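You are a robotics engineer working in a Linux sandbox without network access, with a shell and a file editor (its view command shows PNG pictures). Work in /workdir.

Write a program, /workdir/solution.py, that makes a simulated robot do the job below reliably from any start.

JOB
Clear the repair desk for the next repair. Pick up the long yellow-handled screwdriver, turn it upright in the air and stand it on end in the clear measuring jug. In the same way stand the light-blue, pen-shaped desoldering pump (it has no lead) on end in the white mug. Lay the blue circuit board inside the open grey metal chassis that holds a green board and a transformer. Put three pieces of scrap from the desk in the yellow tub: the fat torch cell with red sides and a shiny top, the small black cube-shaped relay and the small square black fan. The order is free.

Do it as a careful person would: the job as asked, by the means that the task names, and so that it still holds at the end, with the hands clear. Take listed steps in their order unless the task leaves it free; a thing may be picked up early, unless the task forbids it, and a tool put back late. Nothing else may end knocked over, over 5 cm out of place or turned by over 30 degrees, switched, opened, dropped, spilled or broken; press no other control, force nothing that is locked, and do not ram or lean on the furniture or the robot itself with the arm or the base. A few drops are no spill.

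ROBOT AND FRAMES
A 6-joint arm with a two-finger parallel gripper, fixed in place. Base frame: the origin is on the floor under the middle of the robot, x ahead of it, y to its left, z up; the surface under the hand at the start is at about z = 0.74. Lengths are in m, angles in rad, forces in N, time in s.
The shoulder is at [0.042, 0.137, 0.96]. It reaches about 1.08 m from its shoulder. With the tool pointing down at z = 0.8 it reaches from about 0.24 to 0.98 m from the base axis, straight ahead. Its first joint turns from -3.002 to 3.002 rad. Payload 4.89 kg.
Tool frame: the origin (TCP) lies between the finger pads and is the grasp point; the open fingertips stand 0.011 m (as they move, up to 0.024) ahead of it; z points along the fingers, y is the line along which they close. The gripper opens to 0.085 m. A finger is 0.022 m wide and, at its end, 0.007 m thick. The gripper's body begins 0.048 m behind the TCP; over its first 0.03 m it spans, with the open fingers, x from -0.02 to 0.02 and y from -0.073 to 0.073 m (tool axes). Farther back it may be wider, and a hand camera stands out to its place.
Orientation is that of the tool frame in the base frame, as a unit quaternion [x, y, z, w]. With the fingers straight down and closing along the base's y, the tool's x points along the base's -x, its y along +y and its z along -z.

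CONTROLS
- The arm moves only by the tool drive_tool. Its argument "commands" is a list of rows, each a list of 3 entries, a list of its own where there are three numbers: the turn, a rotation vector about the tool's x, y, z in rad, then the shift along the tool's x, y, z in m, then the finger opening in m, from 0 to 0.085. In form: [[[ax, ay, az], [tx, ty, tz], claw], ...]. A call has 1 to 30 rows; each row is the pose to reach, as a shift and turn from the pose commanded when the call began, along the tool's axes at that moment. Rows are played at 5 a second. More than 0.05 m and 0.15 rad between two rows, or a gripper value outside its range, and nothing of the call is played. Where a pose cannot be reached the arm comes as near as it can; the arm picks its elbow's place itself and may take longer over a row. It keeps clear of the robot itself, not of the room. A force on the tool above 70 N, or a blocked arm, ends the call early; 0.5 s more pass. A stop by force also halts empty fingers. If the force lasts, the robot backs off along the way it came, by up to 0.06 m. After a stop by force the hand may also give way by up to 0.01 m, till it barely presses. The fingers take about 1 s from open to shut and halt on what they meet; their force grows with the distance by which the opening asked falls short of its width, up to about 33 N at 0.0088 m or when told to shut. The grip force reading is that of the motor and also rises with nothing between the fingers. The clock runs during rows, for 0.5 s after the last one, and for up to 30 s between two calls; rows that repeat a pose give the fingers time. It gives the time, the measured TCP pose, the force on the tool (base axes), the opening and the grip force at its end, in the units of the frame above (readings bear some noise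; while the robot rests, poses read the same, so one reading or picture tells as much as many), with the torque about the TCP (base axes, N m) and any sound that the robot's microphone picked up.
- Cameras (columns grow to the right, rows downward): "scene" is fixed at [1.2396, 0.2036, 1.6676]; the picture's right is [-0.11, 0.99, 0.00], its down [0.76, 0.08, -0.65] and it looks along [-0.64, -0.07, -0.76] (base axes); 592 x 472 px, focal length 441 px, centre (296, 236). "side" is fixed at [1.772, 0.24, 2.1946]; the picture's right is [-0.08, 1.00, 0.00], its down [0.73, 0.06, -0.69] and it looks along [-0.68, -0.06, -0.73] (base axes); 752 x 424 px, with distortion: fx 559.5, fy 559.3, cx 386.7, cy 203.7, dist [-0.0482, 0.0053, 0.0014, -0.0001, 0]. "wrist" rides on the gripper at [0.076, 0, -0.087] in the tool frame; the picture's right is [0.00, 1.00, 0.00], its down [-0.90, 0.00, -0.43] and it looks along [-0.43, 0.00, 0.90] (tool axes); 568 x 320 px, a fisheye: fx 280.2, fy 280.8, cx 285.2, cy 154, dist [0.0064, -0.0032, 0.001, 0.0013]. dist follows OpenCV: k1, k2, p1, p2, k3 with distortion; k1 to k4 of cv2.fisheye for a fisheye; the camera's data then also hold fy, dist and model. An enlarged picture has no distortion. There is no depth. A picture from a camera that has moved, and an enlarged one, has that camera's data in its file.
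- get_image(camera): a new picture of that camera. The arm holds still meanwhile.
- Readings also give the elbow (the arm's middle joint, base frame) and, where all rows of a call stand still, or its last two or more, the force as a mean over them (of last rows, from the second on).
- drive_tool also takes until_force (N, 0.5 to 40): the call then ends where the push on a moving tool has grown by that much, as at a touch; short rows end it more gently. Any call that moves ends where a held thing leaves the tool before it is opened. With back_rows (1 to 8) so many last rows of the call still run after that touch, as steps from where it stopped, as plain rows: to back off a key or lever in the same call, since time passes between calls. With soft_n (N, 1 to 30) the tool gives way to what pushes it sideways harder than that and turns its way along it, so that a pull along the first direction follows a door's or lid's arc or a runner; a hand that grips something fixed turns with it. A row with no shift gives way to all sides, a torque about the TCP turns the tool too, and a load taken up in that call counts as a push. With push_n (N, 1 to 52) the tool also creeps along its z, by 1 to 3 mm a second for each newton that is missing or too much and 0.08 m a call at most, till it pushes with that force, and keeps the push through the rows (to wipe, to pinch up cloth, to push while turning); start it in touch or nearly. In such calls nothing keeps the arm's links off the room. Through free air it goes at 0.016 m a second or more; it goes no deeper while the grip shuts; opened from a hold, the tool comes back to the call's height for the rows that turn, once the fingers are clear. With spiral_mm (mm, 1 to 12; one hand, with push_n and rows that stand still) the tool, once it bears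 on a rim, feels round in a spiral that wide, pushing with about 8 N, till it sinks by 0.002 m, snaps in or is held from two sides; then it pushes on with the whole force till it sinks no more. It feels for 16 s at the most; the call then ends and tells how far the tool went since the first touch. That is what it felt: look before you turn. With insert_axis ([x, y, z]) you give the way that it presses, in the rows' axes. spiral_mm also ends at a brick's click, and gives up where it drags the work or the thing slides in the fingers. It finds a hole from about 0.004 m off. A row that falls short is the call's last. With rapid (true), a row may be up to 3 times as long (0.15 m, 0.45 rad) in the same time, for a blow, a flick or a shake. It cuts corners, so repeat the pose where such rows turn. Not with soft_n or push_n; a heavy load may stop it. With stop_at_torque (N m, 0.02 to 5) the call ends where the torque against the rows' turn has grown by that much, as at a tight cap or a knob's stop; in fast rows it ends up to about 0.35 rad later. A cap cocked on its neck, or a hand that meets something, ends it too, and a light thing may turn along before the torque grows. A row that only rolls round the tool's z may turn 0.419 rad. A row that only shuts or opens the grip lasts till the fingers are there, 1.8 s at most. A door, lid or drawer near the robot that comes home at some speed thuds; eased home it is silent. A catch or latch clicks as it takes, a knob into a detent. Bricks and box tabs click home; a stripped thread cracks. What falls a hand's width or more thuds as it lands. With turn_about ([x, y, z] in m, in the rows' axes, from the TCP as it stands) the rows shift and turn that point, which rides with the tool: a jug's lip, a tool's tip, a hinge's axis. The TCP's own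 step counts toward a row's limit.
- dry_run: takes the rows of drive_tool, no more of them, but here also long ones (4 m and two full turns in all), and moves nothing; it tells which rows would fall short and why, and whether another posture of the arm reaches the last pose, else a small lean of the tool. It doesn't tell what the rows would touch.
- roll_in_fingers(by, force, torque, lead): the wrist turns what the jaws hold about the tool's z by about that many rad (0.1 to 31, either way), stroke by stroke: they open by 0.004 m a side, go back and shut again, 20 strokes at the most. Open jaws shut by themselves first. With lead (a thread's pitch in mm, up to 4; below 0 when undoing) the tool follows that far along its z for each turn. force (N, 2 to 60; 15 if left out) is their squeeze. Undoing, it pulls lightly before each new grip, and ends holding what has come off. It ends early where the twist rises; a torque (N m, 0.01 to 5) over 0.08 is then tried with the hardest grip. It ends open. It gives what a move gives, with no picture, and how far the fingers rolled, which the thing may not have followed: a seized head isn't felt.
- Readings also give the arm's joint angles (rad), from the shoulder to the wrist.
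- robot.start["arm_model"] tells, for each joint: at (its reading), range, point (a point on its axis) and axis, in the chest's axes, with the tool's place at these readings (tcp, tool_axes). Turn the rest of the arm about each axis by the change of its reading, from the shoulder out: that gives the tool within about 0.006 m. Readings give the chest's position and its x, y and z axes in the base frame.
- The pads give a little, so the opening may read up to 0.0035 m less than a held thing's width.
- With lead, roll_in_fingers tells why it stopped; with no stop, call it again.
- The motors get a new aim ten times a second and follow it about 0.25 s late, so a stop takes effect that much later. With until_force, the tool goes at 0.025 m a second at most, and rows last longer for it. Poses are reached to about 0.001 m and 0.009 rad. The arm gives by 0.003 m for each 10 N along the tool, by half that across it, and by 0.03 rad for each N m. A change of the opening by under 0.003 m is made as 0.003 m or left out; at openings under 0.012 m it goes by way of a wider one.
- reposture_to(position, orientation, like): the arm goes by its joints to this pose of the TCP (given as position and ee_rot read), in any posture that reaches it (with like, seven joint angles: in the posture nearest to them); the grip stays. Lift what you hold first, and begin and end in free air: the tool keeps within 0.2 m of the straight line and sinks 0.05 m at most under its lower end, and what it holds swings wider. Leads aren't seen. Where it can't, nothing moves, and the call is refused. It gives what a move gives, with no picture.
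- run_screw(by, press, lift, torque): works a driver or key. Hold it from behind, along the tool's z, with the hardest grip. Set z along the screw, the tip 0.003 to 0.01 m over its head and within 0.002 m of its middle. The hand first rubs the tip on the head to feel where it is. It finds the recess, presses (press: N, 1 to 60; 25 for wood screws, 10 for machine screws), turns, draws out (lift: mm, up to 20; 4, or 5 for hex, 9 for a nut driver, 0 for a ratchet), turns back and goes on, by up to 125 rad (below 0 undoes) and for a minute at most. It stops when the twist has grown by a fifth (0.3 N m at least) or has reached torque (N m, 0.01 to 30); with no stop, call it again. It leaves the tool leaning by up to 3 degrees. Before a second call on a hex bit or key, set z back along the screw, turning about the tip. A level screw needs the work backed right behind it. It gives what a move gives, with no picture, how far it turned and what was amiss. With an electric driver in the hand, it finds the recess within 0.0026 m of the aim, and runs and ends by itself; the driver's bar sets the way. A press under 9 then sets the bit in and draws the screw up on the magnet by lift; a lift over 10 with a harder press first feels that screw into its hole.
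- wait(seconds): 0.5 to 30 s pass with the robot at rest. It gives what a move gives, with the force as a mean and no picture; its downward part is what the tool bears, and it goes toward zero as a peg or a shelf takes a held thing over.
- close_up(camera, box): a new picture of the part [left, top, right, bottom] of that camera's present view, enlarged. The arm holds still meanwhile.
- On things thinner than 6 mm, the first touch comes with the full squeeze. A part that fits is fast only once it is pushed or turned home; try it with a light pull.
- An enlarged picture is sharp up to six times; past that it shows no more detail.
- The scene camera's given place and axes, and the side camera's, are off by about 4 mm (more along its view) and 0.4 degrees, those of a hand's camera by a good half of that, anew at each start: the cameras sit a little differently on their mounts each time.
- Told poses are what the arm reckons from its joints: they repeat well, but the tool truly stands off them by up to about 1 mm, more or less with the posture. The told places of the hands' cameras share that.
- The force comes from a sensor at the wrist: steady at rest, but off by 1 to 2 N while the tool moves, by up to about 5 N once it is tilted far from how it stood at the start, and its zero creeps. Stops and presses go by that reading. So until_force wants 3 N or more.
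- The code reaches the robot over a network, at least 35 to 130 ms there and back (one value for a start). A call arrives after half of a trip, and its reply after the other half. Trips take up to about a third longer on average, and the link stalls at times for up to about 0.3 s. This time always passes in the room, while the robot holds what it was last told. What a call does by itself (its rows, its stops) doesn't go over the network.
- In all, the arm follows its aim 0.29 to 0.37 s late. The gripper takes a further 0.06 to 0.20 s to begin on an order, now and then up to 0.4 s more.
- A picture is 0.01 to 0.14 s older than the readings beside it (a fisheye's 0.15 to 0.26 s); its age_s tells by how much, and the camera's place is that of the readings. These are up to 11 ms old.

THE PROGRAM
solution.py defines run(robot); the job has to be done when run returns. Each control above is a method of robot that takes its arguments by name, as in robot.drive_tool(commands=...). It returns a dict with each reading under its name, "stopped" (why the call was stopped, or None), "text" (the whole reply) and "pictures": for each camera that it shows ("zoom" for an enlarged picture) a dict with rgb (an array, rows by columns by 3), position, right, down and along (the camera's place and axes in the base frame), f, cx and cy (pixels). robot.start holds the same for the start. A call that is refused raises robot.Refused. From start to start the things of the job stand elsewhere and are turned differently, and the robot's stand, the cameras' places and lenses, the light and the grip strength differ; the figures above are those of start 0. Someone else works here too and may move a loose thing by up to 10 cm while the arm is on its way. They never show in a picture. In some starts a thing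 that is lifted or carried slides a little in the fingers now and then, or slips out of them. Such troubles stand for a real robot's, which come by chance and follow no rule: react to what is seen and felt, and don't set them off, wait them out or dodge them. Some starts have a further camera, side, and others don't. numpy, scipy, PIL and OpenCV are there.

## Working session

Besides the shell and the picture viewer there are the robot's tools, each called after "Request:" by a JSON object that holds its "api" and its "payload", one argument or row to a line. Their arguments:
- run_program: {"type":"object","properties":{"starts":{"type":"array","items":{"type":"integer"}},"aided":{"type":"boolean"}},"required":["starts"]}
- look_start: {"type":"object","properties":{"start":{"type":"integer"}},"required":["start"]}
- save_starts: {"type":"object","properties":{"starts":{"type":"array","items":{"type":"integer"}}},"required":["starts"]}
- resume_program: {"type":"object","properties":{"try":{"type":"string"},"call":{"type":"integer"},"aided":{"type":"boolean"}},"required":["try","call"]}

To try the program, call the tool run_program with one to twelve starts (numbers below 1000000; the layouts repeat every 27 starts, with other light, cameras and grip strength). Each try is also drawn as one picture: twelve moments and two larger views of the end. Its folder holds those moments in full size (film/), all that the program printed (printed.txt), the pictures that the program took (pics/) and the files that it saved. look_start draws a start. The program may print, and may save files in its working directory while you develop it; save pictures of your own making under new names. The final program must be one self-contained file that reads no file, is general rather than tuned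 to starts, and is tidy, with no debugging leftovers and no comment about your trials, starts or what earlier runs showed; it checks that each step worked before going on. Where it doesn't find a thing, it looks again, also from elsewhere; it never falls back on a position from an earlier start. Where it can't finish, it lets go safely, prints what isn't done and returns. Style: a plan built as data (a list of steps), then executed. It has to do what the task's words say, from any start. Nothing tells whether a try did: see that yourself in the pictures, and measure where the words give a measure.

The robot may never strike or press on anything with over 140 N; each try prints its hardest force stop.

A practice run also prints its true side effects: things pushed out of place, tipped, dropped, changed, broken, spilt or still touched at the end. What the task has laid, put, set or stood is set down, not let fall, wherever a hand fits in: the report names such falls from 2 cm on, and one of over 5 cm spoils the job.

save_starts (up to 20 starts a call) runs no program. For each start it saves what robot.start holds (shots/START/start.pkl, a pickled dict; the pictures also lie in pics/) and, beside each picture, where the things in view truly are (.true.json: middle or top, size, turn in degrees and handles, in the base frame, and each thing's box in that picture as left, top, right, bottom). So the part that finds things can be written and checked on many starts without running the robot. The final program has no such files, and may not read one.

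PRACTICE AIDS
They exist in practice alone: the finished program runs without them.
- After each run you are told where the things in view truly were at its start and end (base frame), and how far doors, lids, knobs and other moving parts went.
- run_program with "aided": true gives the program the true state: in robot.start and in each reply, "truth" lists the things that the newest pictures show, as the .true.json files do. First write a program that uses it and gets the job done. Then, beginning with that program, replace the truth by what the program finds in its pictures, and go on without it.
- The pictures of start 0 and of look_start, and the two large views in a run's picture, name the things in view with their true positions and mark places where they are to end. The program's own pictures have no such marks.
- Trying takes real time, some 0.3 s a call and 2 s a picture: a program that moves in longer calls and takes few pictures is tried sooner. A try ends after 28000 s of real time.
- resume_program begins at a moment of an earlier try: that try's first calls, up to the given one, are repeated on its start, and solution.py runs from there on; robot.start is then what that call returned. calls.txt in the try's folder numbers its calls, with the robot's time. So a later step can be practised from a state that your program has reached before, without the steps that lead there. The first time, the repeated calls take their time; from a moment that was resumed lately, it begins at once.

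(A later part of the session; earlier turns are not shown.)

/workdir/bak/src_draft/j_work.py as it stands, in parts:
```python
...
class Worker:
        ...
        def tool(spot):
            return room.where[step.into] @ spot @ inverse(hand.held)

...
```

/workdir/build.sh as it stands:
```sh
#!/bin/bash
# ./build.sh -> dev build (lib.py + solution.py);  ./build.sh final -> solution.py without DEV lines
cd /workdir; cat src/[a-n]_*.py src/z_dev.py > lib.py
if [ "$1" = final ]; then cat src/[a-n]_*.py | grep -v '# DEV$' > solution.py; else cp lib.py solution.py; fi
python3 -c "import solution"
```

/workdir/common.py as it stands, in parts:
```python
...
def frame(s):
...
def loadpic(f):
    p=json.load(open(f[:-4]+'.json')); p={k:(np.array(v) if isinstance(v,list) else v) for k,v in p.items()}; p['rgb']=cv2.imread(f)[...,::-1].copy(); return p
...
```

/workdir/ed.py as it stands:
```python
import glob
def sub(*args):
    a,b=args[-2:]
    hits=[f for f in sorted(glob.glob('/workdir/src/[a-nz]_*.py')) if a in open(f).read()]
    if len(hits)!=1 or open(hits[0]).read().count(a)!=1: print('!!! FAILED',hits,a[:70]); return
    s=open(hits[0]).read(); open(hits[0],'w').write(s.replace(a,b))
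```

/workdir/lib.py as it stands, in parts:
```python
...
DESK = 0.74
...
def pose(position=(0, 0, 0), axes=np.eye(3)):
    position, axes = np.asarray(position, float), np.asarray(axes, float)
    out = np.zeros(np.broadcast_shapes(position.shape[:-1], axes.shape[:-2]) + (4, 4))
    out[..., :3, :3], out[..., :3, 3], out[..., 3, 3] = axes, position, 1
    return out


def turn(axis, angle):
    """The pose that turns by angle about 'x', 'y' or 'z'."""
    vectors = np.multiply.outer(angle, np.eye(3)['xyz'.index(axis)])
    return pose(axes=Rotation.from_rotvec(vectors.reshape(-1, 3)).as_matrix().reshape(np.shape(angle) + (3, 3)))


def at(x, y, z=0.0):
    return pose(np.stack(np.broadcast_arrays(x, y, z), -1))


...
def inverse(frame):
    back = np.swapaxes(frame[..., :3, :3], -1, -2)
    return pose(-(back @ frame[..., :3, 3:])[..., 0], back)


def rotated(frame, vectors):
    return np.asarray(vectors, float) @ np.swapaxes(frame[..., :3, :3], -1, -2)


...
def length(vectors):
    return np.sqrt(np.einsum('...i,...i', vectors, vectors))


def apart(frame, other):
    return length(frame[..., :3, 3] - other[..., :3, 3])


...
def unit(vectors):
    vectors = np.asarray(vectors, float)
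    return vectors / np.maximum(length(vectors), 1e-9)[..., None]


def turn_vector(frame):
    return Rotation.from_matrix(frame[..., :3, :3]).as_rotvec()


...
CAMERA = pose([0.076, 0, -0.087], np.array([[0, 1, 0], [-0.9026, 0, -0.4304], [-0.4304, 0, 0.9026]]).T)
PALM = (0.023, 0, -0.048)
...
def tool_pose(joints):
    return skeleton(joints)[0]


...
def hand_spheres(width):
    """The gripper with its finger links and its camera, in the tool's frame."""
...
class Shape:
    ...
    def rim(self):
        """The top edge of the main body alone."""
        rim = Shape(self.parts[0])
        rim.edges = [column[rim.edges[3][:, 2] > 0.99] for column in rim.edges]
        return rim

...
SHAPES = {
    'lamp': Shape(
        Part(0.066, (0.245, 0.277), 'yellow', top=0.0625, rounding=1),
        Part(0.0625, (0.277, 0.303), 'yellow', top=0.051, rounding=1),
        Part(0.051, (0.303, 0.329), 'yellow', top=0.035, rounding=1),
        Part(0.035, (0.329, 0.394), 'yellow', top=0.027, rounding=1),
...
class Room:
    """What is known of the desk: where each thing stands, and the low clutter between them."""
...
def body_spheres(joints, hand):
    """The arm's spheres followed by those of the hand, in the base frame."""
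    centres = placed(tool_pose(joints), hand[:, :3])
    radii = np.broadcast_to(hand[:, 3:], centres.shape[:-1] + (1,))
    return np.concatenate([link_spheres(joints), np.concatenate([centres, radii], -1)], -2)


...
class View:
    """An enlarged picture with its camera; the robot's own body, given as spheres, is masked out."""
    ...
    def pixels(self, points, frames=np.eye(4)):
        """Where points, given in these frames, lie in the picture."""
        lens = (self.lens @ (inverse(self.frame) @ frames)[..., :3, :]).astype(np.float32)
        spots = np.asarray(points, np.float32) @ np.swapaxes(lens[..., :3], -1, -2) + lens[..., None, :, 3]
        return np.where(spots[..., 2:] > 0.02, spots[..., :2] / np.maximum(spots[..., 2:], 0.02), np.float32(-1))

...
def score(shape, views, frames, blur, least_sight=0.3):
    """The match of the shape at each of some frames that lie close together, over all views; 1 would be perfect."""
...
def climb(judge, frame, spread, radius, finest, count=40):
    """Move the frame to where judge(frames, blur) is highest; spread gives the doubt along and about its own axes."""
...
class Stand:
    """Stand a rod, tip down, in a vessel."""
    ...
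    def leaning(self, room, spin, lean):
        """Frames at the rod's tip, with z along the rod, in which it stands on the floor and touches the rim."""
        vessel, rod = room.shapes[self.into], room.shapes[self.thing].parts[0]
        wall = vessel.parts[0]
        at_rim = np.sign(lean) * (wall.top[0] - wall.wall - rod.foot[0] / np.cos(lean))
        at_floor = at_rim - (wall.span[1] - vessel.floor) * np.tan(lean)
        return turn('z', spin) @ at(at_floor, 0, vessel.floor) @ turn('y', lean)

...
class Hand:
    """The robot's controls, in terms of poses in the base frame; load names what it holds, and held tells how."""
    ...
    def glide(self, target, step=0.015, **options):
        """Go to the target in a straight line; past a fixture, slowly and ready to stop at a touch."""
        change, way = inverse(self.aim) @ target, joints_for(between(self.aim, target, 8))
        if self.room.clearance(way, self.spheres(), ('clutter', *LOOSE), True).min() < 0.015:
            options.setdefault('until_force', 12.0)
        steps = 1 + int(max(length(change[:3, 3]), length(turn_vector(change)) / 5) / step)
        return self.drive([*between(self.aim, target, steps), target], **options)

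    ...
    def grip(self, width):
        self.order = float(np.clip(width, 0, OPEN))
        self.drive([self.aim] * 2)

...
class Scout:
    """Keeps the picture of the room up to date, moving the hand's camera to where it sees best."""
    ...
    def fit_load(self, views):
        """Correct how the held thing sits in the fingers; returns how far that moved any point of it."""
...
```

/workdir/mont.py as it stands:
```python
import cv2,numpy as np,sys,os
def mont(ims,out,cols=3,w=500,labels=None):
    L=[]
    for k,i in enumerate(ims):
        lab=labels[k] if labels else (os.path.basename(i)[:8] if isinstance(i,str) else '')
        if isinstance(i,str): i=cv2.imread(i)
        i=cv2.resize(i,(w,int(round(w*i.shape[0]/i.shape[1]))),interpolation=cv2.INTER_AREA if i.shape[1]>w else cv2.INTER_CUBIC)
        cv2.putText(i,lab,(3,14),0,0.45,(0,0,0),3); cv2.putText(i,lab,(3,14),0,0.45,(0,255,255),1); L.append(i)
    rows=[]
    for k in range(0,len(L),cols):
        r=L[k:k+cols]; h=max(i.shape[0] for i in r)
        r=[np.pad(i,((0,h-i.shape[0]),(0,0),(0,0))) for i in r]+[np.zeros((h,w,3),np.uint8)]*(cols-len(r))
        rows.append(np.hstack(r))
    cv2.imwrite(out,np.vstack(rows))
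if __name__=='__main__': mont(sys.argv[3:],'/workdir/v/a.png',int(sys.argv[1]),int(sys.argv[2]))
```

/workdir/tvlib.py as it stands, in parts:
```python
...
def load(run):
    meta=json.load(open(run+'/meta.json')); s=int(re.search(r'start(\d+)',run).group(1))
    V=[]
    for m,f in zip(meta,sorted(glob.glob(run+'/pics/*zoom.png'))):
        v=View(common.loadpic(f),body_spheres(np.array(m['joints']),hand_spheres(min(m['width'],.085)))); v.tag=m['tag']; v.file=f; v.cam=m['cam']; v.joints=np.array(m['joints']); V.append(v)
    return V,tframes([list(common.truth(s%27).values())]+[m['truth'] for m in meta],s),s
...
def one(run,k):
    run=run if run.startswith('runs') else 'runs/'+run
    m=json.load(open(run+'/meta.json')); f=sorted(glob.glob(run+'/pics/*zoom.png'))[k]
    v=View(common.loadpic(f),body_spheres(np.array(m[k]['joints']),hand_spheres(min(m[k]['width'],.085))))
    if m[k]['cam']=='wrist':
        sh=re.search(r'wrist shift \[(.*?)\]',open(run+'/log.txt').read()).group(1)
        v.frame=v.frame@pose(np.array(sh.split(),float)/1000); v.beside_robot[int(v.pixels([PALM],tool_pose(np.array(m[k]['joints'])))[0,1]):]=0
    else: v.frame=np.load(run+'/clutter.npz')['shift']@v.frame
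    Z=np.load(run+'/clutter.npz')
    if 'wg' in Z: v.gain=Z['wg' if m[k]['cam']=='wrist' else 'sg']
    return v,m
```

```bash
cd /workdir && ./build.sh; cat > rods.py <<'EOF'
import glob,re,sys,numpy as np
n=0;f=0
for r in sorted(sum([glob.glob('runs/'+a+'*') for a in sys.argv[1:]],[])):
    L=open(r+'/log.txt').read().split('\n'); o=[]
    for name in ('screwdriver','pump'):
        tot=np.zeros(6); tr=''
        for l in L:
            w=l.split(); B=[np.array(b.split(),float) for b in re.findall(r'\[([^\[\]]*)\]',l)] if len(w)>3 and w[2] in('load','done?','track') else []
            if len(w)<4: continue
            if w[2]=='shut' and w[3]==name: tot*=0
            if w[2]=='load' and w[3]==name and float(w[-3])>max(.33,float(w[-2])+.08): tot+=np.r_[B[0],B[1]]
            if w[2]=='track' and w[3]==dict(screwdriver='jug',pump='mug')[name] and 'unseen' not in l: tr='%.0f/%.2f'%(np.hypot(*B[1]),float(w[-1]))
            if w[2]=='done?' and w[3]==name: up=-B[1][0]
            if w[2]=='DONE' and w[3]==name:
                n+=1; f+=up<.95; o.append('%s%s d%.0f r%.2f %s'%(name[:2],' FELL' if up<.95 else '',np.linalg.norm(tot[[0,2]])*np.sign(tot[0]-tot[2]),tot[4],tr)); break
    if any('FELL' in x for x in o) or '-v' in sys.argv: print(r[5:],' | '.join(o))
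print(f,'of',n)
EOF
python rods.py 026 027 028 029
```

```text
026_start1001 sc FELL d5 r-0.01 3/0.61 | pu d1 r-0.01 3/0.57
026_start1005 sc FELL d-1 r-0.05 3/0.81 | pu d0 r0.00 1/0.62
027_start1008 sc FELL d-2 r-0.01 2/0.76 | pu d-1 r-0.00 1/0.57
027_start1010 sc FELL d1 r0.00 1/0.69 | pu d4 r-0.05 2/0.89
027_start1011 sc d0 r0.00 2/0.72 | pu FELL d-1 r-0.00 3/0.61
027_start1014 sc FELL d7 r0.01 2/0.59 | pu d3 r-0.00 7/0.51
027_start1015 sc d-1 r-0.02 5/0.66 | pu FELL d1 r-0.02 3/0.78
028_start1019 sc d0 r0.00 2/0.67 | pu FELL d-4 r-0.04 
028_start1020 sc FELL d5 r0.01 3/0.74 | pu d3 r-0.08 3/0.66
028_start1022 sc d2 r-0.01 2/0.62 | pu FELL d1 r-0.00 3/0.74
028_start1024 sc FELL d6 r-0.00 1/0.66 | pu FELL d6 r-0.01 3/0.68
029_start1024 sc FELL d8 r-0.01 2/0.70 | pu FELL d6 r-0.02 2/0.68
029_start1027 sc d-2 r-0.01 4/0.81 | pu FELL d-2 r0.02 4/0.66
029_start1028 sc d2 r-0.00 1/0.74 | pu FELL d1 r0.01 3/0.55
029_start1051 sc FELL d-3 r0.01 12/0.78 | pu d3 r0.00 1/0.64
17 of 72
```

```bash
cd /workdir && cat > src/x_lean.py <<'EOF'


def run(robot):
    name, vessel, key, vkey = ROD
    room = Room(); hand = Hand(robot, room); hand.order = 0.0; step = Stand(name, vessel); rng = np.random.default_rng(SEED)
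    def look():
        T = robot.get_image(camera='scene')['truth']
        t = [t for t in T if key in t['name']][0]; v = [t for t in T if t['name'] == vkey and 'top' in t]
        y, e = np.radians(t['yaw']), np.radians(t['tilt'])
        up = -np.array([np.cos(y) * abs(np.cos(e)), np.sin(y) * abs(np.cos(e)), -np.sin(e)])
        return np.array(t['centre']) - up * SHAPES[name].half[0], up, np.array(v[0]['top']) if v else np.array(CENTRE)
    z = hand.aim[:3, 2]; h0 = np.arctan2(z[1], z[0]); w = hand.width
    for lean, gap in TRIALS:
        tip, up, c = look()
        y = unit(hand.aim[:3, 1] - up * (up @ hand.aim[:3, 1])); x = np.cross(y, up)
        if x @ hand.aim[:3, 2] < 0: x, y = -x, -y
        R = pose(tip, np.c_[x, y, up]); spin = h0 + rng.uniform(-.2, .2); e = rng.uniform(-.003, .003)
        G = at(*c[:2], DESK + .001) @ turn('z', spin) @ at(-gap / 1000 * np.sign(lean), e) @ step.leaning(room, 0., lean)
        hand.glide(G @ inverse(R) @ hand.aim, .006)
        t0, u0, _ = look()
        hand.grip(w + .018); robot.wait(seconds=1.0)
        t1, u1, _ = look()
        d = rotated(inverse(G), t1 + .16 * u1 - t0 - .16 * u0) * 1000
        print('L%.2f g%d e%.0f: %.0f %.0f t%.0f' % (lean, gap, e * 1000, d[0], d[1], 1000 * length((t1 - t0)[:2])), end='; ')
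        if abs(d[0]) > 14: break
        hand.grip(0)
        if hand.width < .01: break
EOF
cat > mklean.sh <<'EOF'
#!/bin/bash
cd /workdir; (cat lib.py; echo "$1"; cat src/x_lean.py) > solution.py
EOF
chmod +x mklean.sh; ./mklean.sh "ROD=('screwdriver','jug','blunt','jug'); CENTRE=(.638,.452); SEED=0; TRIALS=[(l,g) for g in (2,5) for k in range(6) for l in (.06,.1,.15)]+[(.09,g) for g in (0,-1,-2,-3,-4)]"; python - <<'EOF'
import json,glob
print([t for t in json.load(open(glob.glob('/workdir/shots/0/pics/*scene*.true.json')[0])) if 'jug' in str(t)[:40] or 'mug' in str(t)[:40]])
EOF
```

```text
[]
```

Request:
{"api": "resume_program", "payload": {
  "try": "029_start1024",
  "call": 181,
  "aided": true
}}

```text
start 1024: the program ran to its end; ended at 450 s after 28 calls; force stops 0; side effects: none; picture: runs/032_start1024/film.png
truly, at the start (base frame, m): red torch cell middle [0.188, 0.434, 0.771], turned 115.0 degrees; flat cell tub middle [0.892, 0.25, 0.78], turned 137.0 degrees; blunt flat screwdriver middle [0.254, 0.339, 0.75], turned -135.0 degrees; jug top [0.638, 0.452, 0.744], turned -45.0 degrees; desoldering pump middle [0.053, 0.536, 0.75], turned -137.0 degrees; circuit board middle [0.706, 0.257, 0.747], turned 157.0 degrees; open receiver chassis middle [0.513, 0.089, 0.772], turned -130.0 degrees; relay middle [0.715, 0.633, 0.752], turned 136.0 degrees; salvaged fan middle [0.824, 0.387, 0.75], turned -175.0 degrees; yellow penlight cell middle [0.291, 0.552, 0.759], turned -107.0 degrees; open-backed remote middle [0.339, 0.538, 0.751], turned -107.0 degrees; open-backed remote power button middle [0.406, 0.517, 0.764], slid to -0.0 (shut 0.0, open 0.003); pliers middle [0.412, 0.376, 0.748], turned -45.0 degrees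; test mug middle [0.389, 0.247, 0.787], turned -31.0 degrees; stubby screwdriver middle [0.488, 0.417, 0.756], turned -35.0 degrees; relay middle [0.283, 0.665, 0.752], turned -25.0 degrees
truly, at the end (base frame, m): red torch cell middle [0.857, 0.246, 0.794], turned -73.0 degrees; flat cell tub middle [0.89, 0.252, 0.78], turned 137.0 degrees; blunt flat screwdriver middle [0.679, 0.451, 0.844], turned 177.0 degrees; jug top [0.639, 0.452, 0.744], turned -45.0 degrees; desoldering pump middle [0.053, 0.536, 0.75], turned -137.0 degrees; circuit board middle [0.429, 0.062, 0.752], turned -39.0 degrees; open receiver chassis middle [0.513, 0.089, 0.772], turned -130.0 degrees; relay middle [0.888, 0.277, 0.776], turned 122.0 degrees; salvaged fan middle [0.891, 0.256, 0.754], turned 109.0 degrees; measuring jug middle [0.65, 0.442, 0.812], turned -45.0 degrees; remote tester middle [0.544, 0.509, 0.777], turned -70.0 degrees; stubby screwdriver middle [0.488, 0.417, 0.756], turned -35.0 degrees; capacitor discharger discharge button middle [0.52, 0.652, 0.778], slid to -0.0 (shut 0.0, open 0.003); capacitor discharger middle [0.562, 0.668, 0.757], turned -45.0 degrees; open-backed remote power button middle [0.406, 0.517, 0.764], slid to -0.0 (shut 0.0, open 0.003); tuner module middle [0.85, 0.614, 0.747], turned 137.0 degrees
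truly, parts that move: open-backed remote power button slides from 0 (shut) to 3 (open) mm: -0 at the start, -0 to -0 on the way, -0 at the end; capacitor discharger discharge button slides from 0 (shut) to 3 (open) mm: -0 at the start, -0 to -0 on the way, -0 at the end
L0.06 g2 e-1: 4 -1 t2; L0.10 g2 e-3: 3 -0 t1; L0.15 g2 e2: 3 -1 t3; L0.06 g2 e1: 5 0 t3;
```

```bash
cd /workdir && python - <<'EOF'
s=open('src/x_lean.py').read()
s=s.replace("        hand.grip(0)\n","        p = hand.aim[:3, 3] + .004 * hand.aim[:3, 2]; hand.glide(pose(t1 + u1 * ((p - t1) @ u1) - p) @ hand.aim); hand.grip(0)\n")
open('src/x_lean.py','w').write(s)
EOF
./mklean.sh "ROD=('screwdriver','jug','blunt','jug'); CENTRE=(.638,.452); SEED=1; TRIALS=[(l,g) for g in (2,5,8) for k in range(4) for l in (.06,.1,.15)]+[(.09,g) for g in (0,-1,-2,-3,-4,-5)]"
```

```text
(no output)
```

Request:
{"api": "resume_program", "payload": {
  "try": "029_start1024",
  "call": 181,
  "aided": true
}}

```text
start 1024: the program ran to its end; ended at 481 s after 57 calls; force stops 0; side effects: jug is still touched; picture: runs/033_start1024/film.png
truly, at the start (base frame, m): red torch cell middle [0.188, 0.434, 0.771], turned 115.0 degrees; flat cell tub middle [0.892, 0.25, 0.78], turned 137.0 degrees; blunt flat screwdriver middle [0.254, 0.339, 0.75], turned -135.0 degrees; jug top [0.638, 0.452, 0.744], turned -45.0 degrees; desoldering pump middle [0.053, 0.536, 0.75], turned -137.0 degrees; circuit board middle [0.706, 0.257, 0.747], turned 157.0 degrees; open receiver chassis middle [0.513, 0.089, 0.772], turned -130.0 degrees; relay middle [0.715, 0.633, 0.752], turned 136.0 degrees; salvaged fan middle [0.824, 0.387, 0.75], turned -175.0 degrees; yellow penlight cell middle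 [0.291, 0.552, 0.759], turned -107.0 degrees; open-backed remote middle [0.339, 0.538, 0.751], turned -107.0 degrees; open-backed remote power button middle [0.406, 0.517, 0.764], slid to -0.0 (shut 0.0, open 0.003); pliers middle [0.412, 0.376, 0.748], turned -45.0 degrees; test mug middle [0.389, 0.247, 0.787], turned -31.0 degrees; stubby screwdriver middle [0.488, 0.417, 0.756], turned -35.0 degrees; relay middle [0.283, 0.665, 0.752], turned -25.0 degrees
truly, at the end (base frame, m): red torch cell middle [0.857, 0.246, 0.794], turned -73.0 degrees; flat cell tub middle [0.89, 0.252, 0.78], turned 137.0 degrees; blunt flat screwdriver middle [0.662, 0.47, 0.83], turned -170.0 degrees; jug top [0.654, 0.465, 0.744], turned -47.0 degrees; desoldering pump middle [0.053, 0.536, 0.75], turned -137.0 degrees; circuit board middle [0.429, 0.062, 0.752], turned -39.0 degrees; open receiver chassis middle [0.513, 0.089, 0.772], turned -130.0 degrees; relay middle [0.888, 0.277, 0.776], turned 122.0 degrees; salvaged fan middle [0.891, 0.256, 0.754], turned 109.0 degrees; measuring jug middle [0.664, 0.454, 0.813], turned -47.0 degrees; remote tester middle [0.544, 0.509, 0.777], turned -70.0 degrees; tuner module middle [0.85, 0.614, 0.747], turned 137.0 degrees; stubby screwdriver middle [0.488, 0.417, 0.756], turned -35.0 degrees; capacitor discharger middle [0.562, 0.668, 0.757], turned -45.0 degrees; capacitor discharger discharge button middle [0.52, 0.652, 0.778], slid to -0.0 (shut 0.0, open 0.003); second salvaged fan rotor middle [0.891, 0.256, 0.755], turned to -0.3 degrees (shut 0.0, open 360.0)
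truly, parts that move: open-backed remote power button slides from 0 (shut) to 3 (open) mm: -0 at the start, -0 to -0 on the way, -0 at the end; capacitor discharger discharge button slides from 0 (shut) to 3 (open) mm: -0 at the start, -0 to -0 on the way, -0 at the end; second salvaged fan rotor turns from 0 (shut) to 360 (open) degrees: -0.3 at the start, -0.3 to -0.3 on the way, -0.3 at the end
L0.06 g2 e3: 4 0 t1; L0.10 g2 e3: 2 1 t2; L0.15 g2 e-0: 2 1 t2; L0.06 g2 e-1: 1 1 t2; L0.10 g2 e-3: 2 0 t2; L0.15 g2 e0: -1 0 t70; L0.06 g2 e2: 0 -0 t0;
```

```bash
cd /workdir && cat > rods2.py <<'EOF'
from t8 import *
for r in sorted(sum([glob.glob('runs/'+a+'*') for a in sys.argv[1:]],[])):
    m=json.load(open(r+'/meta.json'))
    for l in open(r+'/log.txt'):
        w=l.split()
        if w[2]=='DONE' and w[3] in ('screwdriver','pump'):
            k=int(w[1][1:]); n=w[3]
            if k+1>=len(m): continue
            a,b=(np.array(m[j]['where'][n]) for j in (k,k+1))
            if b[2,0]>-.95:
                T=tool_pose(np.array(m[k]['joints']))
                print(r[5:],n[:2],'turn %.0f'%np.degrees(np.arccos(unit(a[:2,0])@unit(b[:2,0]))),'lean','away' if -a[:2,0]@T[:2,2]>0 else 'toward')
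EOF
python rods2.py 026 027 028 029
python - <<'EOF'
s=open('/workdir/src/x_lean.py').read()
s=s.replace("if abs(d[0]) > 14: break","if abs(d[0]) > 14 or length(t1 - t0) > .02: break").replace("seconds=1.0","seconds=2.5")
open('/workdir/src/x_lean.py','w').write(s)
EOF
./mklean.sh "ROD=('screwdriver','jug','blunt','jug'); CENTRE=(.638,.452); SEED=2; TRIALS=[(l,g) for g in (2,4,0,7) for k in range(3) for l in (.04,.06)]+[(.06,g) for g in (-1,-2,-3,-4,-5)]"
```

```text
026_start1001 sc turn 7 lean away
026_start1005 sc turn 1 lean away
027_start1008 sc turn 3 lean awayTraceback (most recent call last):
  File "/workdir/rods2.py", line 3, in <module>
    m=json.load(open(r+'/meta.json'))
                ~~~~^^^^^^^^^^^^^^^^
FileNotFoundError: [Errno 2] No such file or directory: 'runs/027_start1009/meta.json'
```

Request:
{"api": "resume_program", "payload": {
  "try": "029_start1024",
  "call": 181,
  "aided": true
}}

```text
start 1024: the program ran to its end; ended at 613 s after 158 calls; force stops 0; side effects: jug was pushed out of place; ir power is still touched; picture: runs/034_start1024/film.png
truly, at the start (base frame, m): red torch cell middle [0.188, 0.434, 0.771], turned 115.0 degrees; flat cell tub middle [0.892, 0.25, 0.78], turned 137.0 degrees; blunt flat screwdriver middle [0.254, 0.339, 0.75], turned -135.0 degrees; jug top [0.638, 0.452, 0.744], turned -45.0 degrees; desoldering pump middle [0.053, 0.536, 0.75], turned -137.0 degrees; circuit board middle [0.706, 0.257, 0.747], turned 157.0 degrees; open receiver chassis middle [0.513, 0.089, 0.772], turned -130.0 degrees; relay middle [0.715, 0.633, 0.752], turned 136.0 degrees; salvaged fan middle [0.824, 0.387, 0.75], turned -175.0 degrees; yellow penlight cell middle [0.291, 0.552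, 0.759], turned -107.0 degrees; open-backed remote middle [0.339, 0.538, 0.751], turned -107.0 degrees; open-backed remote power button middle [0.406, 0.517, 0.764], slid to -0.0 (shut 0.0, open 0.003); pliers middle [0.412, 0.376, 0.748], turned -45.0 degrees; test mug middle [0.389, 0.247, 0.787], turned -31.0 degrees; stubby screwdriver middle [0.488, 0.417, 0.756], turned -35.0 degrees; relay middle [0.283, 0.665, 0.752], turned -25.0 degrees
truly, at the end (base frame, m): red torch cell middle [0.857, 0.246, 0.794], turned -73.0 degrees; flat cell tub middle [0.89, 0.252, 0.78], turned 137.0 degrees; blunt flat screwdriver middle [0.752, 0.449, 0.83], turned 175.0 degrees; jug top [0.743, 0.447, 0.744], turned -60.0 degrees; desoldering pump middle [0.053, 0.536, 0.75], turned -137.0 degrees; circuit board middle [0.429, 0.062, 0.752], turned -39.0 degrees; open receiver chassis middle [0.513, 0.089, 0.772], turned -130.0 degrees; relay middle [0.888, 0.277, 0.776], turned 122.0 degrees; salvaged fan middle [0.891, 0.256, 0.754], turned 109.0 degrees; measuring jug middle [0.75, 0.434, 0.812], turned -60.0 degrees; tuner module middle [0.85, 0.614, 0.747], turned 137.0 degrees; remote tester middle [0.551, 0.499, 0.778], turned -42.0 degrees; second salvaged fan rotor middle [0.891, 0.256, 0.755], turned to -0.3 degrees (shut 0.0, open 360.0); dead steam cleaner middle [1.048, 0.31, 0.907], turned -45.0 degrees; stubby screwdriver middle [0.488, 0.417, 0.756], turned -35.0 degrees; capacitor discharger middle [0.562, 0.668, 0.757], turned -45.0 degrees
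truly, parts that move: open-backed remote power button slides from 0 (shut) to 3 (open) mm: -0 at the start, -0 to -0 on the way, -0 at the end; capacitor discharger discharge button slides from 0 (shut) to 3 (open) mm: -0 at the start, -0 to -0 on the way, -0 at the end; second salvaged fan rotor turns from 0 (shut) to 360 (open) degrees: -0.3 at the start, -0.3 to -0.3 on the way, -0.3 at the end; yellow clamp lamp top switch turns from 0 (shut) to 44 (open) degrees: -0 at the start, -0 to -0 on the way, -0 at the end
L0.04 g2 e-1: 6 1 t1; L0.06 g2 e-2: 2 1 t1; L0.04 g2 e1: 2 -0 t2; L0.06 g2 e-3: 3 1 t0; L0.04 g2 e1: 2 -0 t1; L0.06 g2 e-2: 2 -0 t1; L0.04 g4 e1: 5 0 t1; L0.06 g4 e1: 5 -1 t0; L0.04 g4 e1: 5 -3 t1; L0.06 g4 e-2: 4 -0 t2; L0.04 g4 e0: 6 1 t0; L0.06 g4 e2: 5 1 t2; L0.04 g0 e3: 2 0 t2; L0.06 g0 e1: 0 -0 t0; L0.04 g0 e-2: -1 -0 t2; L0.06 g0 e2: 1 0 t1; L0.04 g0 e2: 1 -0 t1; L0.06 g0 e-1: 1 0 t1; L0.04 g7 e1: 9 -1 t2; L0.06 g7 e-0: 3 -2 t74;
```

```bash
cd /workdir && ./build.sh; cat tvlib.py | head -50; cat src/g_vision.py | sed -n 1,132p
```

```text
import json,glob,time,sys,re
import numpy as np,cv2
from lib import *
import common
from mont import mont
TN={'cell':'red torch cell','tub':'flat cell tub','screwdriver':'blunt flat screwdriver','jug':'jug','pump':'desoldering pump','mug':'test mug','board':'circuit board','chassis':'open receiver chassis','relay':'relay','fan':'salvaged fan'}
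def deskpose(s):
    f=common.frame(s)
    R,t=f if f else (np.eye(3),np.array([0,.1,0]))
    return pose(t,R)
def tframes(lists,s):
    T={};Y={}
    for L in lists:
        for t in L:
            if t['name']=='relay' and t['size'][2]<0.02: continue
            if 'centre' in t: Y.setdefault(t['name'],t.get('yaw',0))
            if t['name'] not in T or ('top' in t and 'top' not in T[t['name']]): T[t['name']]=t
    F={}
    for n,tn in TN.items():
        if tn in T:
            t=T[tn]; c=t.get('top',t.get('centre')); F[n]=on_desk(c[0],c[1],np.radians(Y.get(tn,t['yaw'])))
            if 'top' not in t and n=='mug': F[n]=F[n]@at(-.017,0)
    D=deskpose(s)
    F['lamp']=D@on_desk(.648,-.283,-1.23);F['steam cleaner']=D@on_desk(.859,-.308,-np.pi/2);F['cabinet']=D@on_desk(.929,.383,np.pi/2)
    return F
def load(run):
    meta=json.load(open(run+'/meta.json')); s=int(re.search(r'start(\d+)',run).group(1))
    V=[]
    for m,f in zip(meta,sorted(glob.glob(run+'/pics/*zoom.png'))):
        v=View(common.loadpic(f),body_spheres(np.array(m['joints']),hand_spheres(min(m['width'],.085)))); v.tag=m['tag']; v.file=f; v.cam=m['cam']; v.joints=np.array(m['joints']); V.append(v)
    return V,tframes([list(common.truth(s%27).values())]+[m['truth'] for m in meta],s),s
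def overlay(v,shape,frames,pad=1.5,size=300,cols=[(0,0,255),(0,255,0),(255,0,255)]):
    c=v.pixels(shape.corners,frames[0]); m=(c.min(0)+c.max(0))/2; h=min(400,np.ptp(c,axis=0).max()/2*pad)
    if h==400: m=np.array(v.rgb.shape[1::-1])/2; h=300
    k=size/2/h; M=np.array([[k,0,size/2-k*m[0]],[0,k,size/2-k*m[1]]])
    im=v.rgb[...,::-1].clip(0,255).astype(np.uint8); im[v.free==0,1]//=2
    im=cv2.warpAffine(im,M,(size,size),flags=cv2.INTER_CUBIC)
    p,r,a,b,cr,_=shape.edges
    for F,col in zip(frames,cols):
        e=placed(inverse(F),v.eye); fa,fb=((e-p)*a).sum(1)>0,((e-p)*b).sum(1)>0
        ok=(fa!=fb)|((cr>0)&(fa|shape.clear))
        for q in v.pixels(p[ok],F):
            q=M@np.r_[q,1]
            if np.abs(q).max()<5000: cv2.circle(im,(int(q[0]*8),int(q[1]*8)),8,col,-1,cv2.LINE_AA,3)
    return im
RUNS=sorted(glob.glob('runs/006*'))+['runs/005_start25']
def views_of(shape, views, frame):
    return [view for view in views if view.free[view.cells(view.pixels(shape.edges[0], frame))].mean() > 0.12]



# ---------------------------------------------------------------- seeing

class View:
    """An enlarged picture with its camera; the robot's own body, given as spheres, is masked out."""

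    def __init__(self, shot, body):
        self.raw, self.gain = shot['rgb'], 1.0
        axes = Rotation.from_matrix(np.stack([shot['right'], shot['down'], shot['along']], -1)).as_matrix()
        self.frame = pose(shot['position'], axes)
        self.focus = shot['f']
        self.lens = np.array([[self.focus, 0, shot['cx'] - 0.5], [0, self.focus, shot['cy'] - 0.5], [0, 0, 1]])
        self.free = self.beside_robot = np.pad(np.ones(np.array(self.raw.shape[:2]) - 4, np.uint8), 2)
        depths = placed(inverse(self.frame), body[:, :3])[:, 2]
        for spot, radius, depth in zip(self.pixels(body[:, :3]), body[:, 3], depths):
            if depth > 0.045:
                size = 1.2 * self.focus * (radius + 0.003) / depth
                cv2.circle(self.free, (int(spot[0]), int(spot[1])), int(size), 0, -1)

    @cached_property
    def rgb(self):
        return (self.gain * self.raw).astype(np.float32)

    @property
    def eye(self):
        return self.frame[:3, 3]

    def pixels(self, points, frames=np.eye(4)):
        """Where points, given in these frames, lie in the picture."""
        lens = (self.lens @ (inverse(self.frame) @ frames)[..., :3, :]).astype(np.float32)
        spots = np.asarray(points, np.float32) @ np.swapaxes(lens[..., :3], -1, -2) + lens[..., None, :, 3]
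        return np.where(spots[..., 2:] > 0.02, spots[..., :2] / np.maximum(spots[..., 2:], 0.02), np.float32(-1))

    def cover(self, solids):
        """The pixels that these solids, each a shape and its frame, cover."""
        covered = np.zeros_like(self.beside_robot)
        for shape, frame in solids:
            points = shape.edges[0]
            points = points[placed(inverse(self.frame) @ frame, points)[:, 2] > 0.03]
            if len(points):
                cv2.fillConvexPoly(covered, cv2.convexHull(self.pixels(points, frame).astype(np.int32)), 1)
        return covered

    def without(self, solids, openings=()):
        """This view, from now on leaving out what these solids hide, other than through their openings."""
        hidden = self.cover([(shape, frame) for shape, frame in solids if not shape.clear]) > self.cover(openings)
        self.free = self.beside_robot > hidden
        return self

    def cells(self, pixels):
        """Row and column indices of pixels, those outside the picture moved onto its border."""
        return tuple(np.clip(pixels[..., 1 - k] + 0.5, 0, self.free.shape[k] - 1).astype(int) for k in (0, 1))

    @cached_property
    def colours(self):
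        """How far each pixel shows each of COLOURS, from 0 to 255."""
        smooth = cv2.GaussianBlur(self.rgb / 255, (0, 0), 0.8)
        hue, saturation, value = cv2.split(cv2.cvtColor(smooth, cv2.COLOR_RGB2HSV))
        chroma = saturation * value
        grey = ramp(chroma, 0.12, 0.07)
        strokes = cv2.morphologyEx(np.sqrt(value), cv2.MORPH_TOPHAT, np.ones((7, 7)))

        def tint(middle, spread, pale, full):
            off = np.abs((hue - middle + 180) % 360 - 180)
            return ramp(off, spread + 5, spread - 2) * ramp(saturation, pale, full) * ramp(chroma, 0.05, 0.1)

        maps = [0 * hue, tint(55, 10, 0.28, 0.45), tint(43, 12, 0.08, 0.16) * ramp(saturation, 0.52, 0.42),
                tint(140, 25, 0.15, 0.3), tint(190, 12, 0.35, 0.47), tint(223, 11, 0.18, 0.4),
                tint(353, 13, 0.25, 0.42), grey * ramp(value, 0.58, 0.4),
                grey * (0.3 * ramp(value, 0.55, 0.4) + 0.7 * ramp(value, 0.38, 0.24)),
                ramp(value, 0.45, 0.65) * ramp(saturation, 0.25, 0.15),
                grey * ramp(cv2.dilate(strokes, np.ones((3, 3))), 0.03, 0.13)]
        return (255 * np.stack(maps, -1)).astype(np.uint8)

    @cached_property
    def edges(self):
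        """Thin edges as the cosine and sine of twice their direction, in a pyramid of growing blur."""
        smooth = cv2.GaussianBlur(np.sqrt(self.rgb + 20), (0, 0), 1.0)
        dx, dy = (cv2.Scharr(smooth, -1, *order) / 32 for order in ((1, 0), (0, 1)))
        double = np.stack([(dy * dy - dx * dx).mean(-1), (-2 * dx * dy).mean(-1)], -1)
        size = np.sqrt(length(double))
        normal = np.arctan2(-double[..., 1], -double[..., 0]) / 2
        rows, columns = np.indices(size.shape, np.float32)
        sides = [cv2.remap(size, columns + way * np.cos(normal), rows + way * np.sin(normal), cv2.INTER_LINEAR)
                 for way in (-1, 1)]
        grain = np.percentile(size, 30) + 0.004
        strength = (size >= np.maximum(*sides)) * (0.7 * ramp(size, 1.5 * grain, 4 * grain) + 0.3 * ramp(size, 0, 0.6))
        levels = [cv2.GaussianBlur((unit(double) * strength[..., None]).astype(np.float32), (0, 0), 1.2) * 2.9]
        while len(levels) < 6:
            levels.append(cv2.GaussianBlur(cv2.pyrDown(levels[-1]), (0, 0), 0.9) * 2)
        return levels

    def agreement(self, shape, frames, blur):
        """For each frame: how well the shape's edges and colours match the picture, and how much of it is in sight."""
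        point, run, first, second, crease, colour = shape.edges
        eyes = placed(inverse(frames), self.eye)
        facing = [eyes @ normal.T > (point * normal).sum(-1) for normal in (first, second)]
        outline = facing[0] != facing[1]
        shown = np.where(outline, 1, crease * (facing[0] | shape.clear)).astype(np.float32)
        some = shown.any(0)
        spots = self.pixels(point[some], frames)
        along = self.pixels((point + run)[some], frames) - spots
        extent = length(along) + 1e-6
        weight = shown[:, some] * extent * self.free[self.cells(spots)]
        level = int(np.clip(np.round(np.log2(blur * self.focus / length(eyes - shape.middle).mean() / 1.2)), 0, 5))
        found = cv2.remap(self.edges[level], spots / 2 ** level, None, cv2.INTER_LINEAR)
        x, y = along[..., 0], along[..., 1]
        match = np.clip((found[..., 0] * (x * x - y * y) + found[..., 1] * 2 * x * y) / extent ** 2, -0.3, 1.1)
        in_sight = mean_of(weight > 0, shown[:, some] * length(run[some]))

        outside = self.cells(self.pixels((point + max(0.003, blur) * unit(first + second))[some], frames))
        spilt = mean_of(self.colours[(*outside, colour[some])], weight * (outline & (colour > 0))[:, some])
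        point, area, colour = shape.faces
        inside = self.cells(self.pixels(point, frames))
        area = np.maximum(eyes @ area.T - (point * area).sum(-1), 0) * self.free[inside]
        filled = mean_of(self.colours[(*inside, colour)], area)
        return mean_of(match, weight), (filled - 0.7 * spilt) / 255, in_sight


def balance(views):
    """Bring one camera's views of the desk to a standard brightness and the bright desk top to its grey."""
    if not views:
        return 1.0
    pixels = np.concatenate([view.raw[view.beside_robot > 0][::20] for view in views]) + 0.5
    brightness = pixels.mean(1)
    middle, low, high = np.percentile(brightness, (50, 78, 93))
    cast = np.where(pixels.max(1, keepdims=True) < 248, pixels / brightness[:, None] / (0.965, 1.02, 1.015), 1)
    gain = 125 / middle / np.clip(np.median(cast[(brightness >= low) & (brightness <= high)], 0), 0.88, 1.12)
    for view in views:
        view.gain = gain
    return gain
```

```bash
cd /workdir && cat > t20.py <<'EOF'
# wrist-only in-hand depth of rods at the first 'over' picture
from tvlib import *
import os
ims=[]
for r in sorted(glob.glob('runs/02[6-9]*')):
    if not os.path.exists(r+'/meta.json'): continue
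    m=json.load(open(r+'/meta.json')); F=sorted(glob.glob(r+'/pics/*zoom.png'),key=lambda f:int(os.path.basename(f).split('_')[0])); Z=np.load(r+'/clutter.npz')
    if len(F)!=len(m): continue
    ws=[l for l in open(r+'/log.txt') if 'wrist shift' in l][-1]; ws=pose(np.array(re.findall(r'\[([^\]]*)\]',ws)[0].split(),float)/1000); o=[]
    for n in ('screwdriver','pump'):
        K=[k for k,e in enumerate(m) if e['load']==n and e['cam']=='wrist' and e['where'][n][2][0]<-.9]
        if not K: continue
        k=K[0]; e=m[k]; v=View(common.loadpic(F[k]),body_spheres(np.array(e['joints']),hand_spheres(e['width']))); tool=v.frame@inverse(CAMERA)
        v.frame=v.frame@ws; v.gain=Z['wg']; v.beside_robot[int(v.pixels([PALM],tool)[0,1]):]=0
        f=np.array(e['where'][n]); sh=SHAPES[n]
        g=pose(tool[:3,3],f[:3,:3]); held=inverse(g)@f
        for fin in (.001,.0005):
            j=lambda T,b:score(sh,[v],T@held,b)-3*apart(T,g)-.3*length(turn_vector(inverse(g)@T))
            found,mark=max((climb(j,g,d*np.array([.003,.0005,.003,0,.03,.01]),2*sh.radius,fin,60) for d in (.5,1,2)),key=itemgetter(1))
            d=inverse(g)@found; o.append('%s %3.0f %4.1f r%3.0f %.2f/%.2f'%(n[:2]*(fin>.0007),d[0,3]*1e3,d[2,3]*1e3,100*turn_vector(d)[1],mark,j(g[None],fin)[0]))
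    print(r[5:8],r[-4:],' | '.join(o).replace('0.','.'))
EOF
python t20.py
```

```text
026 1000 sc   0  2.1 r -1 .73/.57 |   -0  3.9 r -0 .65/.48 | pu   2  1.6 r -0 .71/.57 |    2  3.8 r  1 .69/.47
026 1001 sc   1  6.3 r  4 .76/.72 |   -0 -1.4 r  0 .68/.53 | pu   1 -.9 r  0 .68/.56 |   -1  1.7 r -0 .62/.45
026 1002 sc   3  .9 r -0 .70/.56 |    3  .4 r -2 .65/.45 | pu  -0 -1.0 r -0 .74/.72 |   -0 -.2 r  0 .68/.63
026 1003 sc  -1  2.8 r  1 .75/.68 |   -1  2.1 r -1 .71/.55 | pu   2 -1.1 r -2 .73/.40 |    1  1.8 r -0 .69/.31
026 1004 sc  -1  2.1 r -0 .73/.60 |    4  2.7 r -3 .67/.45 | pu   1 -2.4 r  0 .72/.56 |    1 -1.2 r -2 .72/.44
026 1005 sc   0  .9 r -0 .69/.34 |   -0  .4 r -1 .64/.28 | pu   3 -.2 r -0 .70/.56 |    3 -.3 r  0 .66/.43
026 1006 sc  -0  1.8 r  1 .73/.49 |    3  3.6 r  1 .71/.38 | pu   4  1.6 r -2 .66/.59 |   -1 -.1 r  1 .57/.51
026 1007 sc  -4 -1.8 r -2 .41/.20 |    3 -2.8 r  3 .36/.14 | pu   0 -.0 r  1 .72/.59 |    0 -.7 r -0 .70/.47
026 t999 sc   1  1.5 r -1 .73/.70 |    0  2.1 r -3 .68/.59 | pu   3 -.5 r  0 .49/.41 |    1  .3 r  0 .45/.30
027 1008 sc   0  .2 r  1 .66/.53 |    1  1.9 r -0 .60/.42 | pu   2 -1.8 r -1 .64/.61 |    2 -1.7 r -0 .62/.55
027 1010 sc  -4  .1 r  1 .70/.56 |    1  2.7 r -1 .69/.45 | pu   3 -3.1 r  2 .68/.31 |    3 -2.3 r  3 .63/.28
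027 1011 sc  -1  9.9 r  1 .79/.65 |   -2  7.5 r -4 .75/.53 | pu  -1  1.1 r  0 .74/.55 |   -2  .2 r -2 .67/.45
027 1012 sc   1 -.5 r -2 .69/.49 |    1 -1.6 r  2 .63/.37 | pu   3 -.5 r  1 .71/.36 |    2  .7 r  0 .66/.30
027 1013 sc   0  .5 r -0 .64/.60 |   -0  .9 r  0 .58/.52 | pu  -1  .6 r -0 .62/.55 |   -0 -.1 r -1 .59/.45
027 1014 sc   2  5.4 r -1 .68/.65 |    2  5.8 r  0 .65/.57 | pu   3  4.4 r -0 .74/.40 |    3  6.2 r  0 .71/.37
027 1015 sc   3  4.0 r -1 .72/.61 |    1  5.7 r -4 .67/.50 | pu   1 -.2 r -0 .65/.31 |    2 -2.1 r  3 .61/.29
027 1016 sc   0  2.0 r -2 .67/.48 |   -1  5.4 r -3 .60/.38 | pu   0  1.0 r -1 .62/.39 |   -0  1.0 r -1 .60/.33
028 1009 sc  -2  2.9 r -1 .69/.57 |   -2  1.5 r -2 .61/.46 | pu   1 -.2 r -1 .65/.60 |    0 -.0 r -1 .59/.49
028 1010 sc   0 -.5 r  3 .70/.65 |   -1  .9 r  1 .64/.59 | pu   3  .9 r  3 .63/.46 |    2  1.7 r  3 .56/.39
028 1017 sc   5  2.9 r -1 .73/.57 |    0  1.2 r  1 .69/.45 | pu   0 -.8 r -0 .16/.00 |   -3 -1.5 r  0 .16/.00
028 1018 sc  -0  2.6 r  0 .77/.68 |    1  4.6 r  0 .70/.55 | pu  -1 -1.2 r  1 .73/.46 |   -1 -.5 r -1 .70/.41
028 1019 sc   2 -.8 r  1 .75/.65 |   -0  1.5 r  0 .72/.51 | pu   1 -3.0 r -0 .62/.46 |    1 -1.2 r  1 .59/.44
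028 1020 sc   0  1.8 r -3 .75/.59 |    0  3.2 r -3 .67/.49 | pu   3 -7.2 r  5 .65/.47 |    2 -4.4 r  1 .62/.42
028 1021 sc   3  2.6 r -4 .67/.57 |    1  1.0 r -6 .61/.46 | pu  -1  .1 r  0 .76/.71 |   -1 -.1 r  0 .72/.63
028 1022 sc   0  1.3 r  0 .76/.67 |   -1  3.1 r  0 .74/.51 | pu  -1  1.7 r  1 .68/.43 |   -1  2.0 r  1 .65/.32
028 1023 sc   5  .9 r -1 .72/.59 |    3  4.8 r  0 .67/.53 | pu   1 -.2 r  1 .68/.66 |    1  .2 r  0 .66/.60
028 1024 sc   0 -1.6 r  4 .75/.69 |   -5  7.1 r  1 .72/.57 | pu   0  .8 r  1 .72/.46 |   -0  .2 r  0 .66/.37
028 1025 sc  -0  .5 r -2 .75/.62 |    0  1.4 r -1 .71/.50 | pu  -1  2.1 r -5 .73/.61 |    1  3.6 r -5 .69/.48
029 1024 sc  -1  5.0 r  2 .76/.60 |   -2  3.3 r -1 .65/.48 | pu   0  1.7 r  3 .68/.40 |    0 -.6 r  0 .62/.33
029 1026 sc   0  1.0 r -2 .74/.65 |    0  .7 r -2 .65/.57 | pu   3 -1.2 r -0 .54/.42 |    2 -.2 r  0 .47/.29
029 1027 sc   1  .5 r -0 .72/.49 |    1  1.1 r -3 .67/.34 | pu   3 -.0 r -0 .69/.63 |    2  1.8 r  1 .62/.53
029 1028 sc  -0 -.5 r  0 .76/.64 |    0  1.8 r  0 .68/.53 | pu   2  .1 r  1 .71/.54 |    2  1.2 r  2 .65/.45
029 1029 sc   0  .1 r  1 .73/.60 |   -0  2.3 r  0 .68/.42 | pu   1  .5 r -1 .58/.51 |    1 -.0 r -1 .52/.46
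029 1030 sc   2  6.0 r  1 .76/.61 |    0  1.5 r -0 .65/.49 | pu  -0 -3.8 r -1 .71/.47 |   -0 -1.1 r  0 .65/.39
029 1031 sc  -1 -.8 r  0 .70/.60 |   -0  3.2 r -1 .64/.46 | pu   2 -1.4 r -0 .60/.47 |    2 -2.0 r -1 .56/.41
029 1051 sc  -4  3.4 r -0 .69/.55 |   -4  2.6 r -3 .63/.44 | pu   4 -2.1 r  1 .67/.65 |    3  .2 r  1 .62/.59
```

```bash
cd /workdir && cat > /tmp/e1.py <<'EOF'
from ed import sub
sub("LEAN = 0.09","LEAN = 0.045")
sub('''    def leaning(self, room, spin, lean):
        """Frames at the rod's tip, with z along the rod, in which it stands on the floor and touches the rim."""''','''    def leaning(self, room, spin, lean, gap=0.0):
        """Frames at the rod's tip, with z along the rod, in which it stands on the floor, with this gap to the rim."""''')
sub("wall.wall - rod.foot[0] / np.cos(lean))","wall.wall - rod.foot[0] / np.cos(lean) - gap)")
sub("""        down, leant = at(0, 0, vessel.floor) @ turn('z', spin) @ tip_down, self.leaning(room, spin, lean) @ tip_down
""","""        down = at(0, 0, vessel.floor) @ turn('z', spin) @ tip_down
        leant = self.leaning(room, spin, lean, 0.0025) @ tip_down
""")
sub("""            unlikely = 10 * apart(tools, tool) + 0.3 * length(turn_vector(inverse(tool) @ tools))
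""","""            slips = inverse(tool) @ tools
            unlikely = 10 * apart(tools, tool) + 0.3 * length(turn_vector(slips)) + 50 * np.maximum(-slips[:, 2, 3], 0)
""")
EOF
PYTHONPATH=. python /tmp/e1.py; ./build.sh; awk 'length>120 && !/# DEV$/' src/[a-n]_*.py
cat > t21.py <<'EOF'
# replay fit_load on rods' first 'over' pictures
from tvlib import *
import os,types,lib
for r in sys.argv[1:]:
    r='runs/'+r.replace('_','_start')
    m=json.load(open(r+'/meta.json')); F=sorted(glob.glob(r+'/pics/*zoom.png'),key=lambda f:int(os.path.basename(f).split('_')[0])); Z=np.load(r+'/clutter.npz')
    ws=[l for l in open(r+'/log.txt') if 'wrist shift' in l][-1]; ws=pose(np.array(re.findall(r'\[([^\]]*)\]',ws)[0].split(),float)/1000); o=[]
    lib.note=lambda *a:print(r[5:],*map(lib.fmt,a[1:]))
    for n in ('screwdriver','pump'):
        k=[k for k,e in enumerate(m) if e['load']==n and e['cam']=='wrist' and e['where'][n][2][0]<-.9][0]
        e=m[k]; V=[View(common.loadpic(F[j]),body_spheres(np.array(e['joints']),hand_spheres(e['width']))) for j in (k,k+1)]; v=V[0]; tool=v.frame@inverse(CAMERA)
        v.frame=v.frame@ws; v.gain=Z['wg']; v.beside_robot[int(v.pixels([PALM],tool)[0,1]):]=0
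        V[1].frame=Z['shift']@V[1].frame; V[1].gain=Z['sg']; f=np.array(e['where'][n])
        S=Scout.__new__(Scout); S.hand=types.SimpleNamespace(carried=lambda:[(SHAPES[n],f)],measured=tool,held=inverse(tool)@f,load=n,width=0.)
        S.fit_load(V)
EOF
python t21.py 029_1024 028_1024 028_1020 027_1014 026_1001 027_1011 028_1019
```

```text
029_start1024 screwdriver [1.081 0.237 0.096] [-0.042 0.085 -0.051] 0.565 0.407 0.000
029_start1024 pump [2.487 -2.262 -0.085] [0.027 0.038 0.041] 0.495 0.271 0.000
028_start1024 screwdriver [-0.211 0.392 -0.032] [-0.021 0.086 -0.029] 0.546 0.434 0.000
028_start1024 pump [0.124 -1.002 0.102] [0.037 0.047 0.035] 0.531 0.321 0.000
028_start1020 screwdriver [2.859 -0.448 0.058] [0.019 0.028 0.011] 0.580 0.451 0.000
028_start1020 pump [2.183 -1.861 3.1] [-0.013 -0.058 0.037] 0.504 0.353 0.000
027_start1014 screwdriver [1.791 3.5 0.034] [0.006 0.071 -0.031] 0.509 0.405 0.000
027_start1014 pump [1.823 -0.166 0.131] [0.038 0.048 -0.004] 0.506 0.291 0.000
026_start1001 screwdriver [0.339 0.020 0.066] [0.007 0.030 0.004] 0.554 0.482 0.000
026_start1001 pump [-0.384 -0.994 0.088] [0.004 0.031 0.007] 0.588 0.463 0.000
027_start1011 screwdriver [0.416 0.020 0.394] [-0.007 0.002 -0.004] 0.658 0.655 0.000
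027_start1011 pump [-0.781 -1.196 0.979] [0.001 0.002 -0.005] 0.678 0.546 0.000
028_start1019 screwdriver [1.091 -0.823 2.077] [-0.014 -0.021 -0.002] 0.552 0.520 0.000
028_start1019 pump [-0.711 -0.384 0.884] [-0.007 0.008 -0.002] 0.503 0.374 0.000
```

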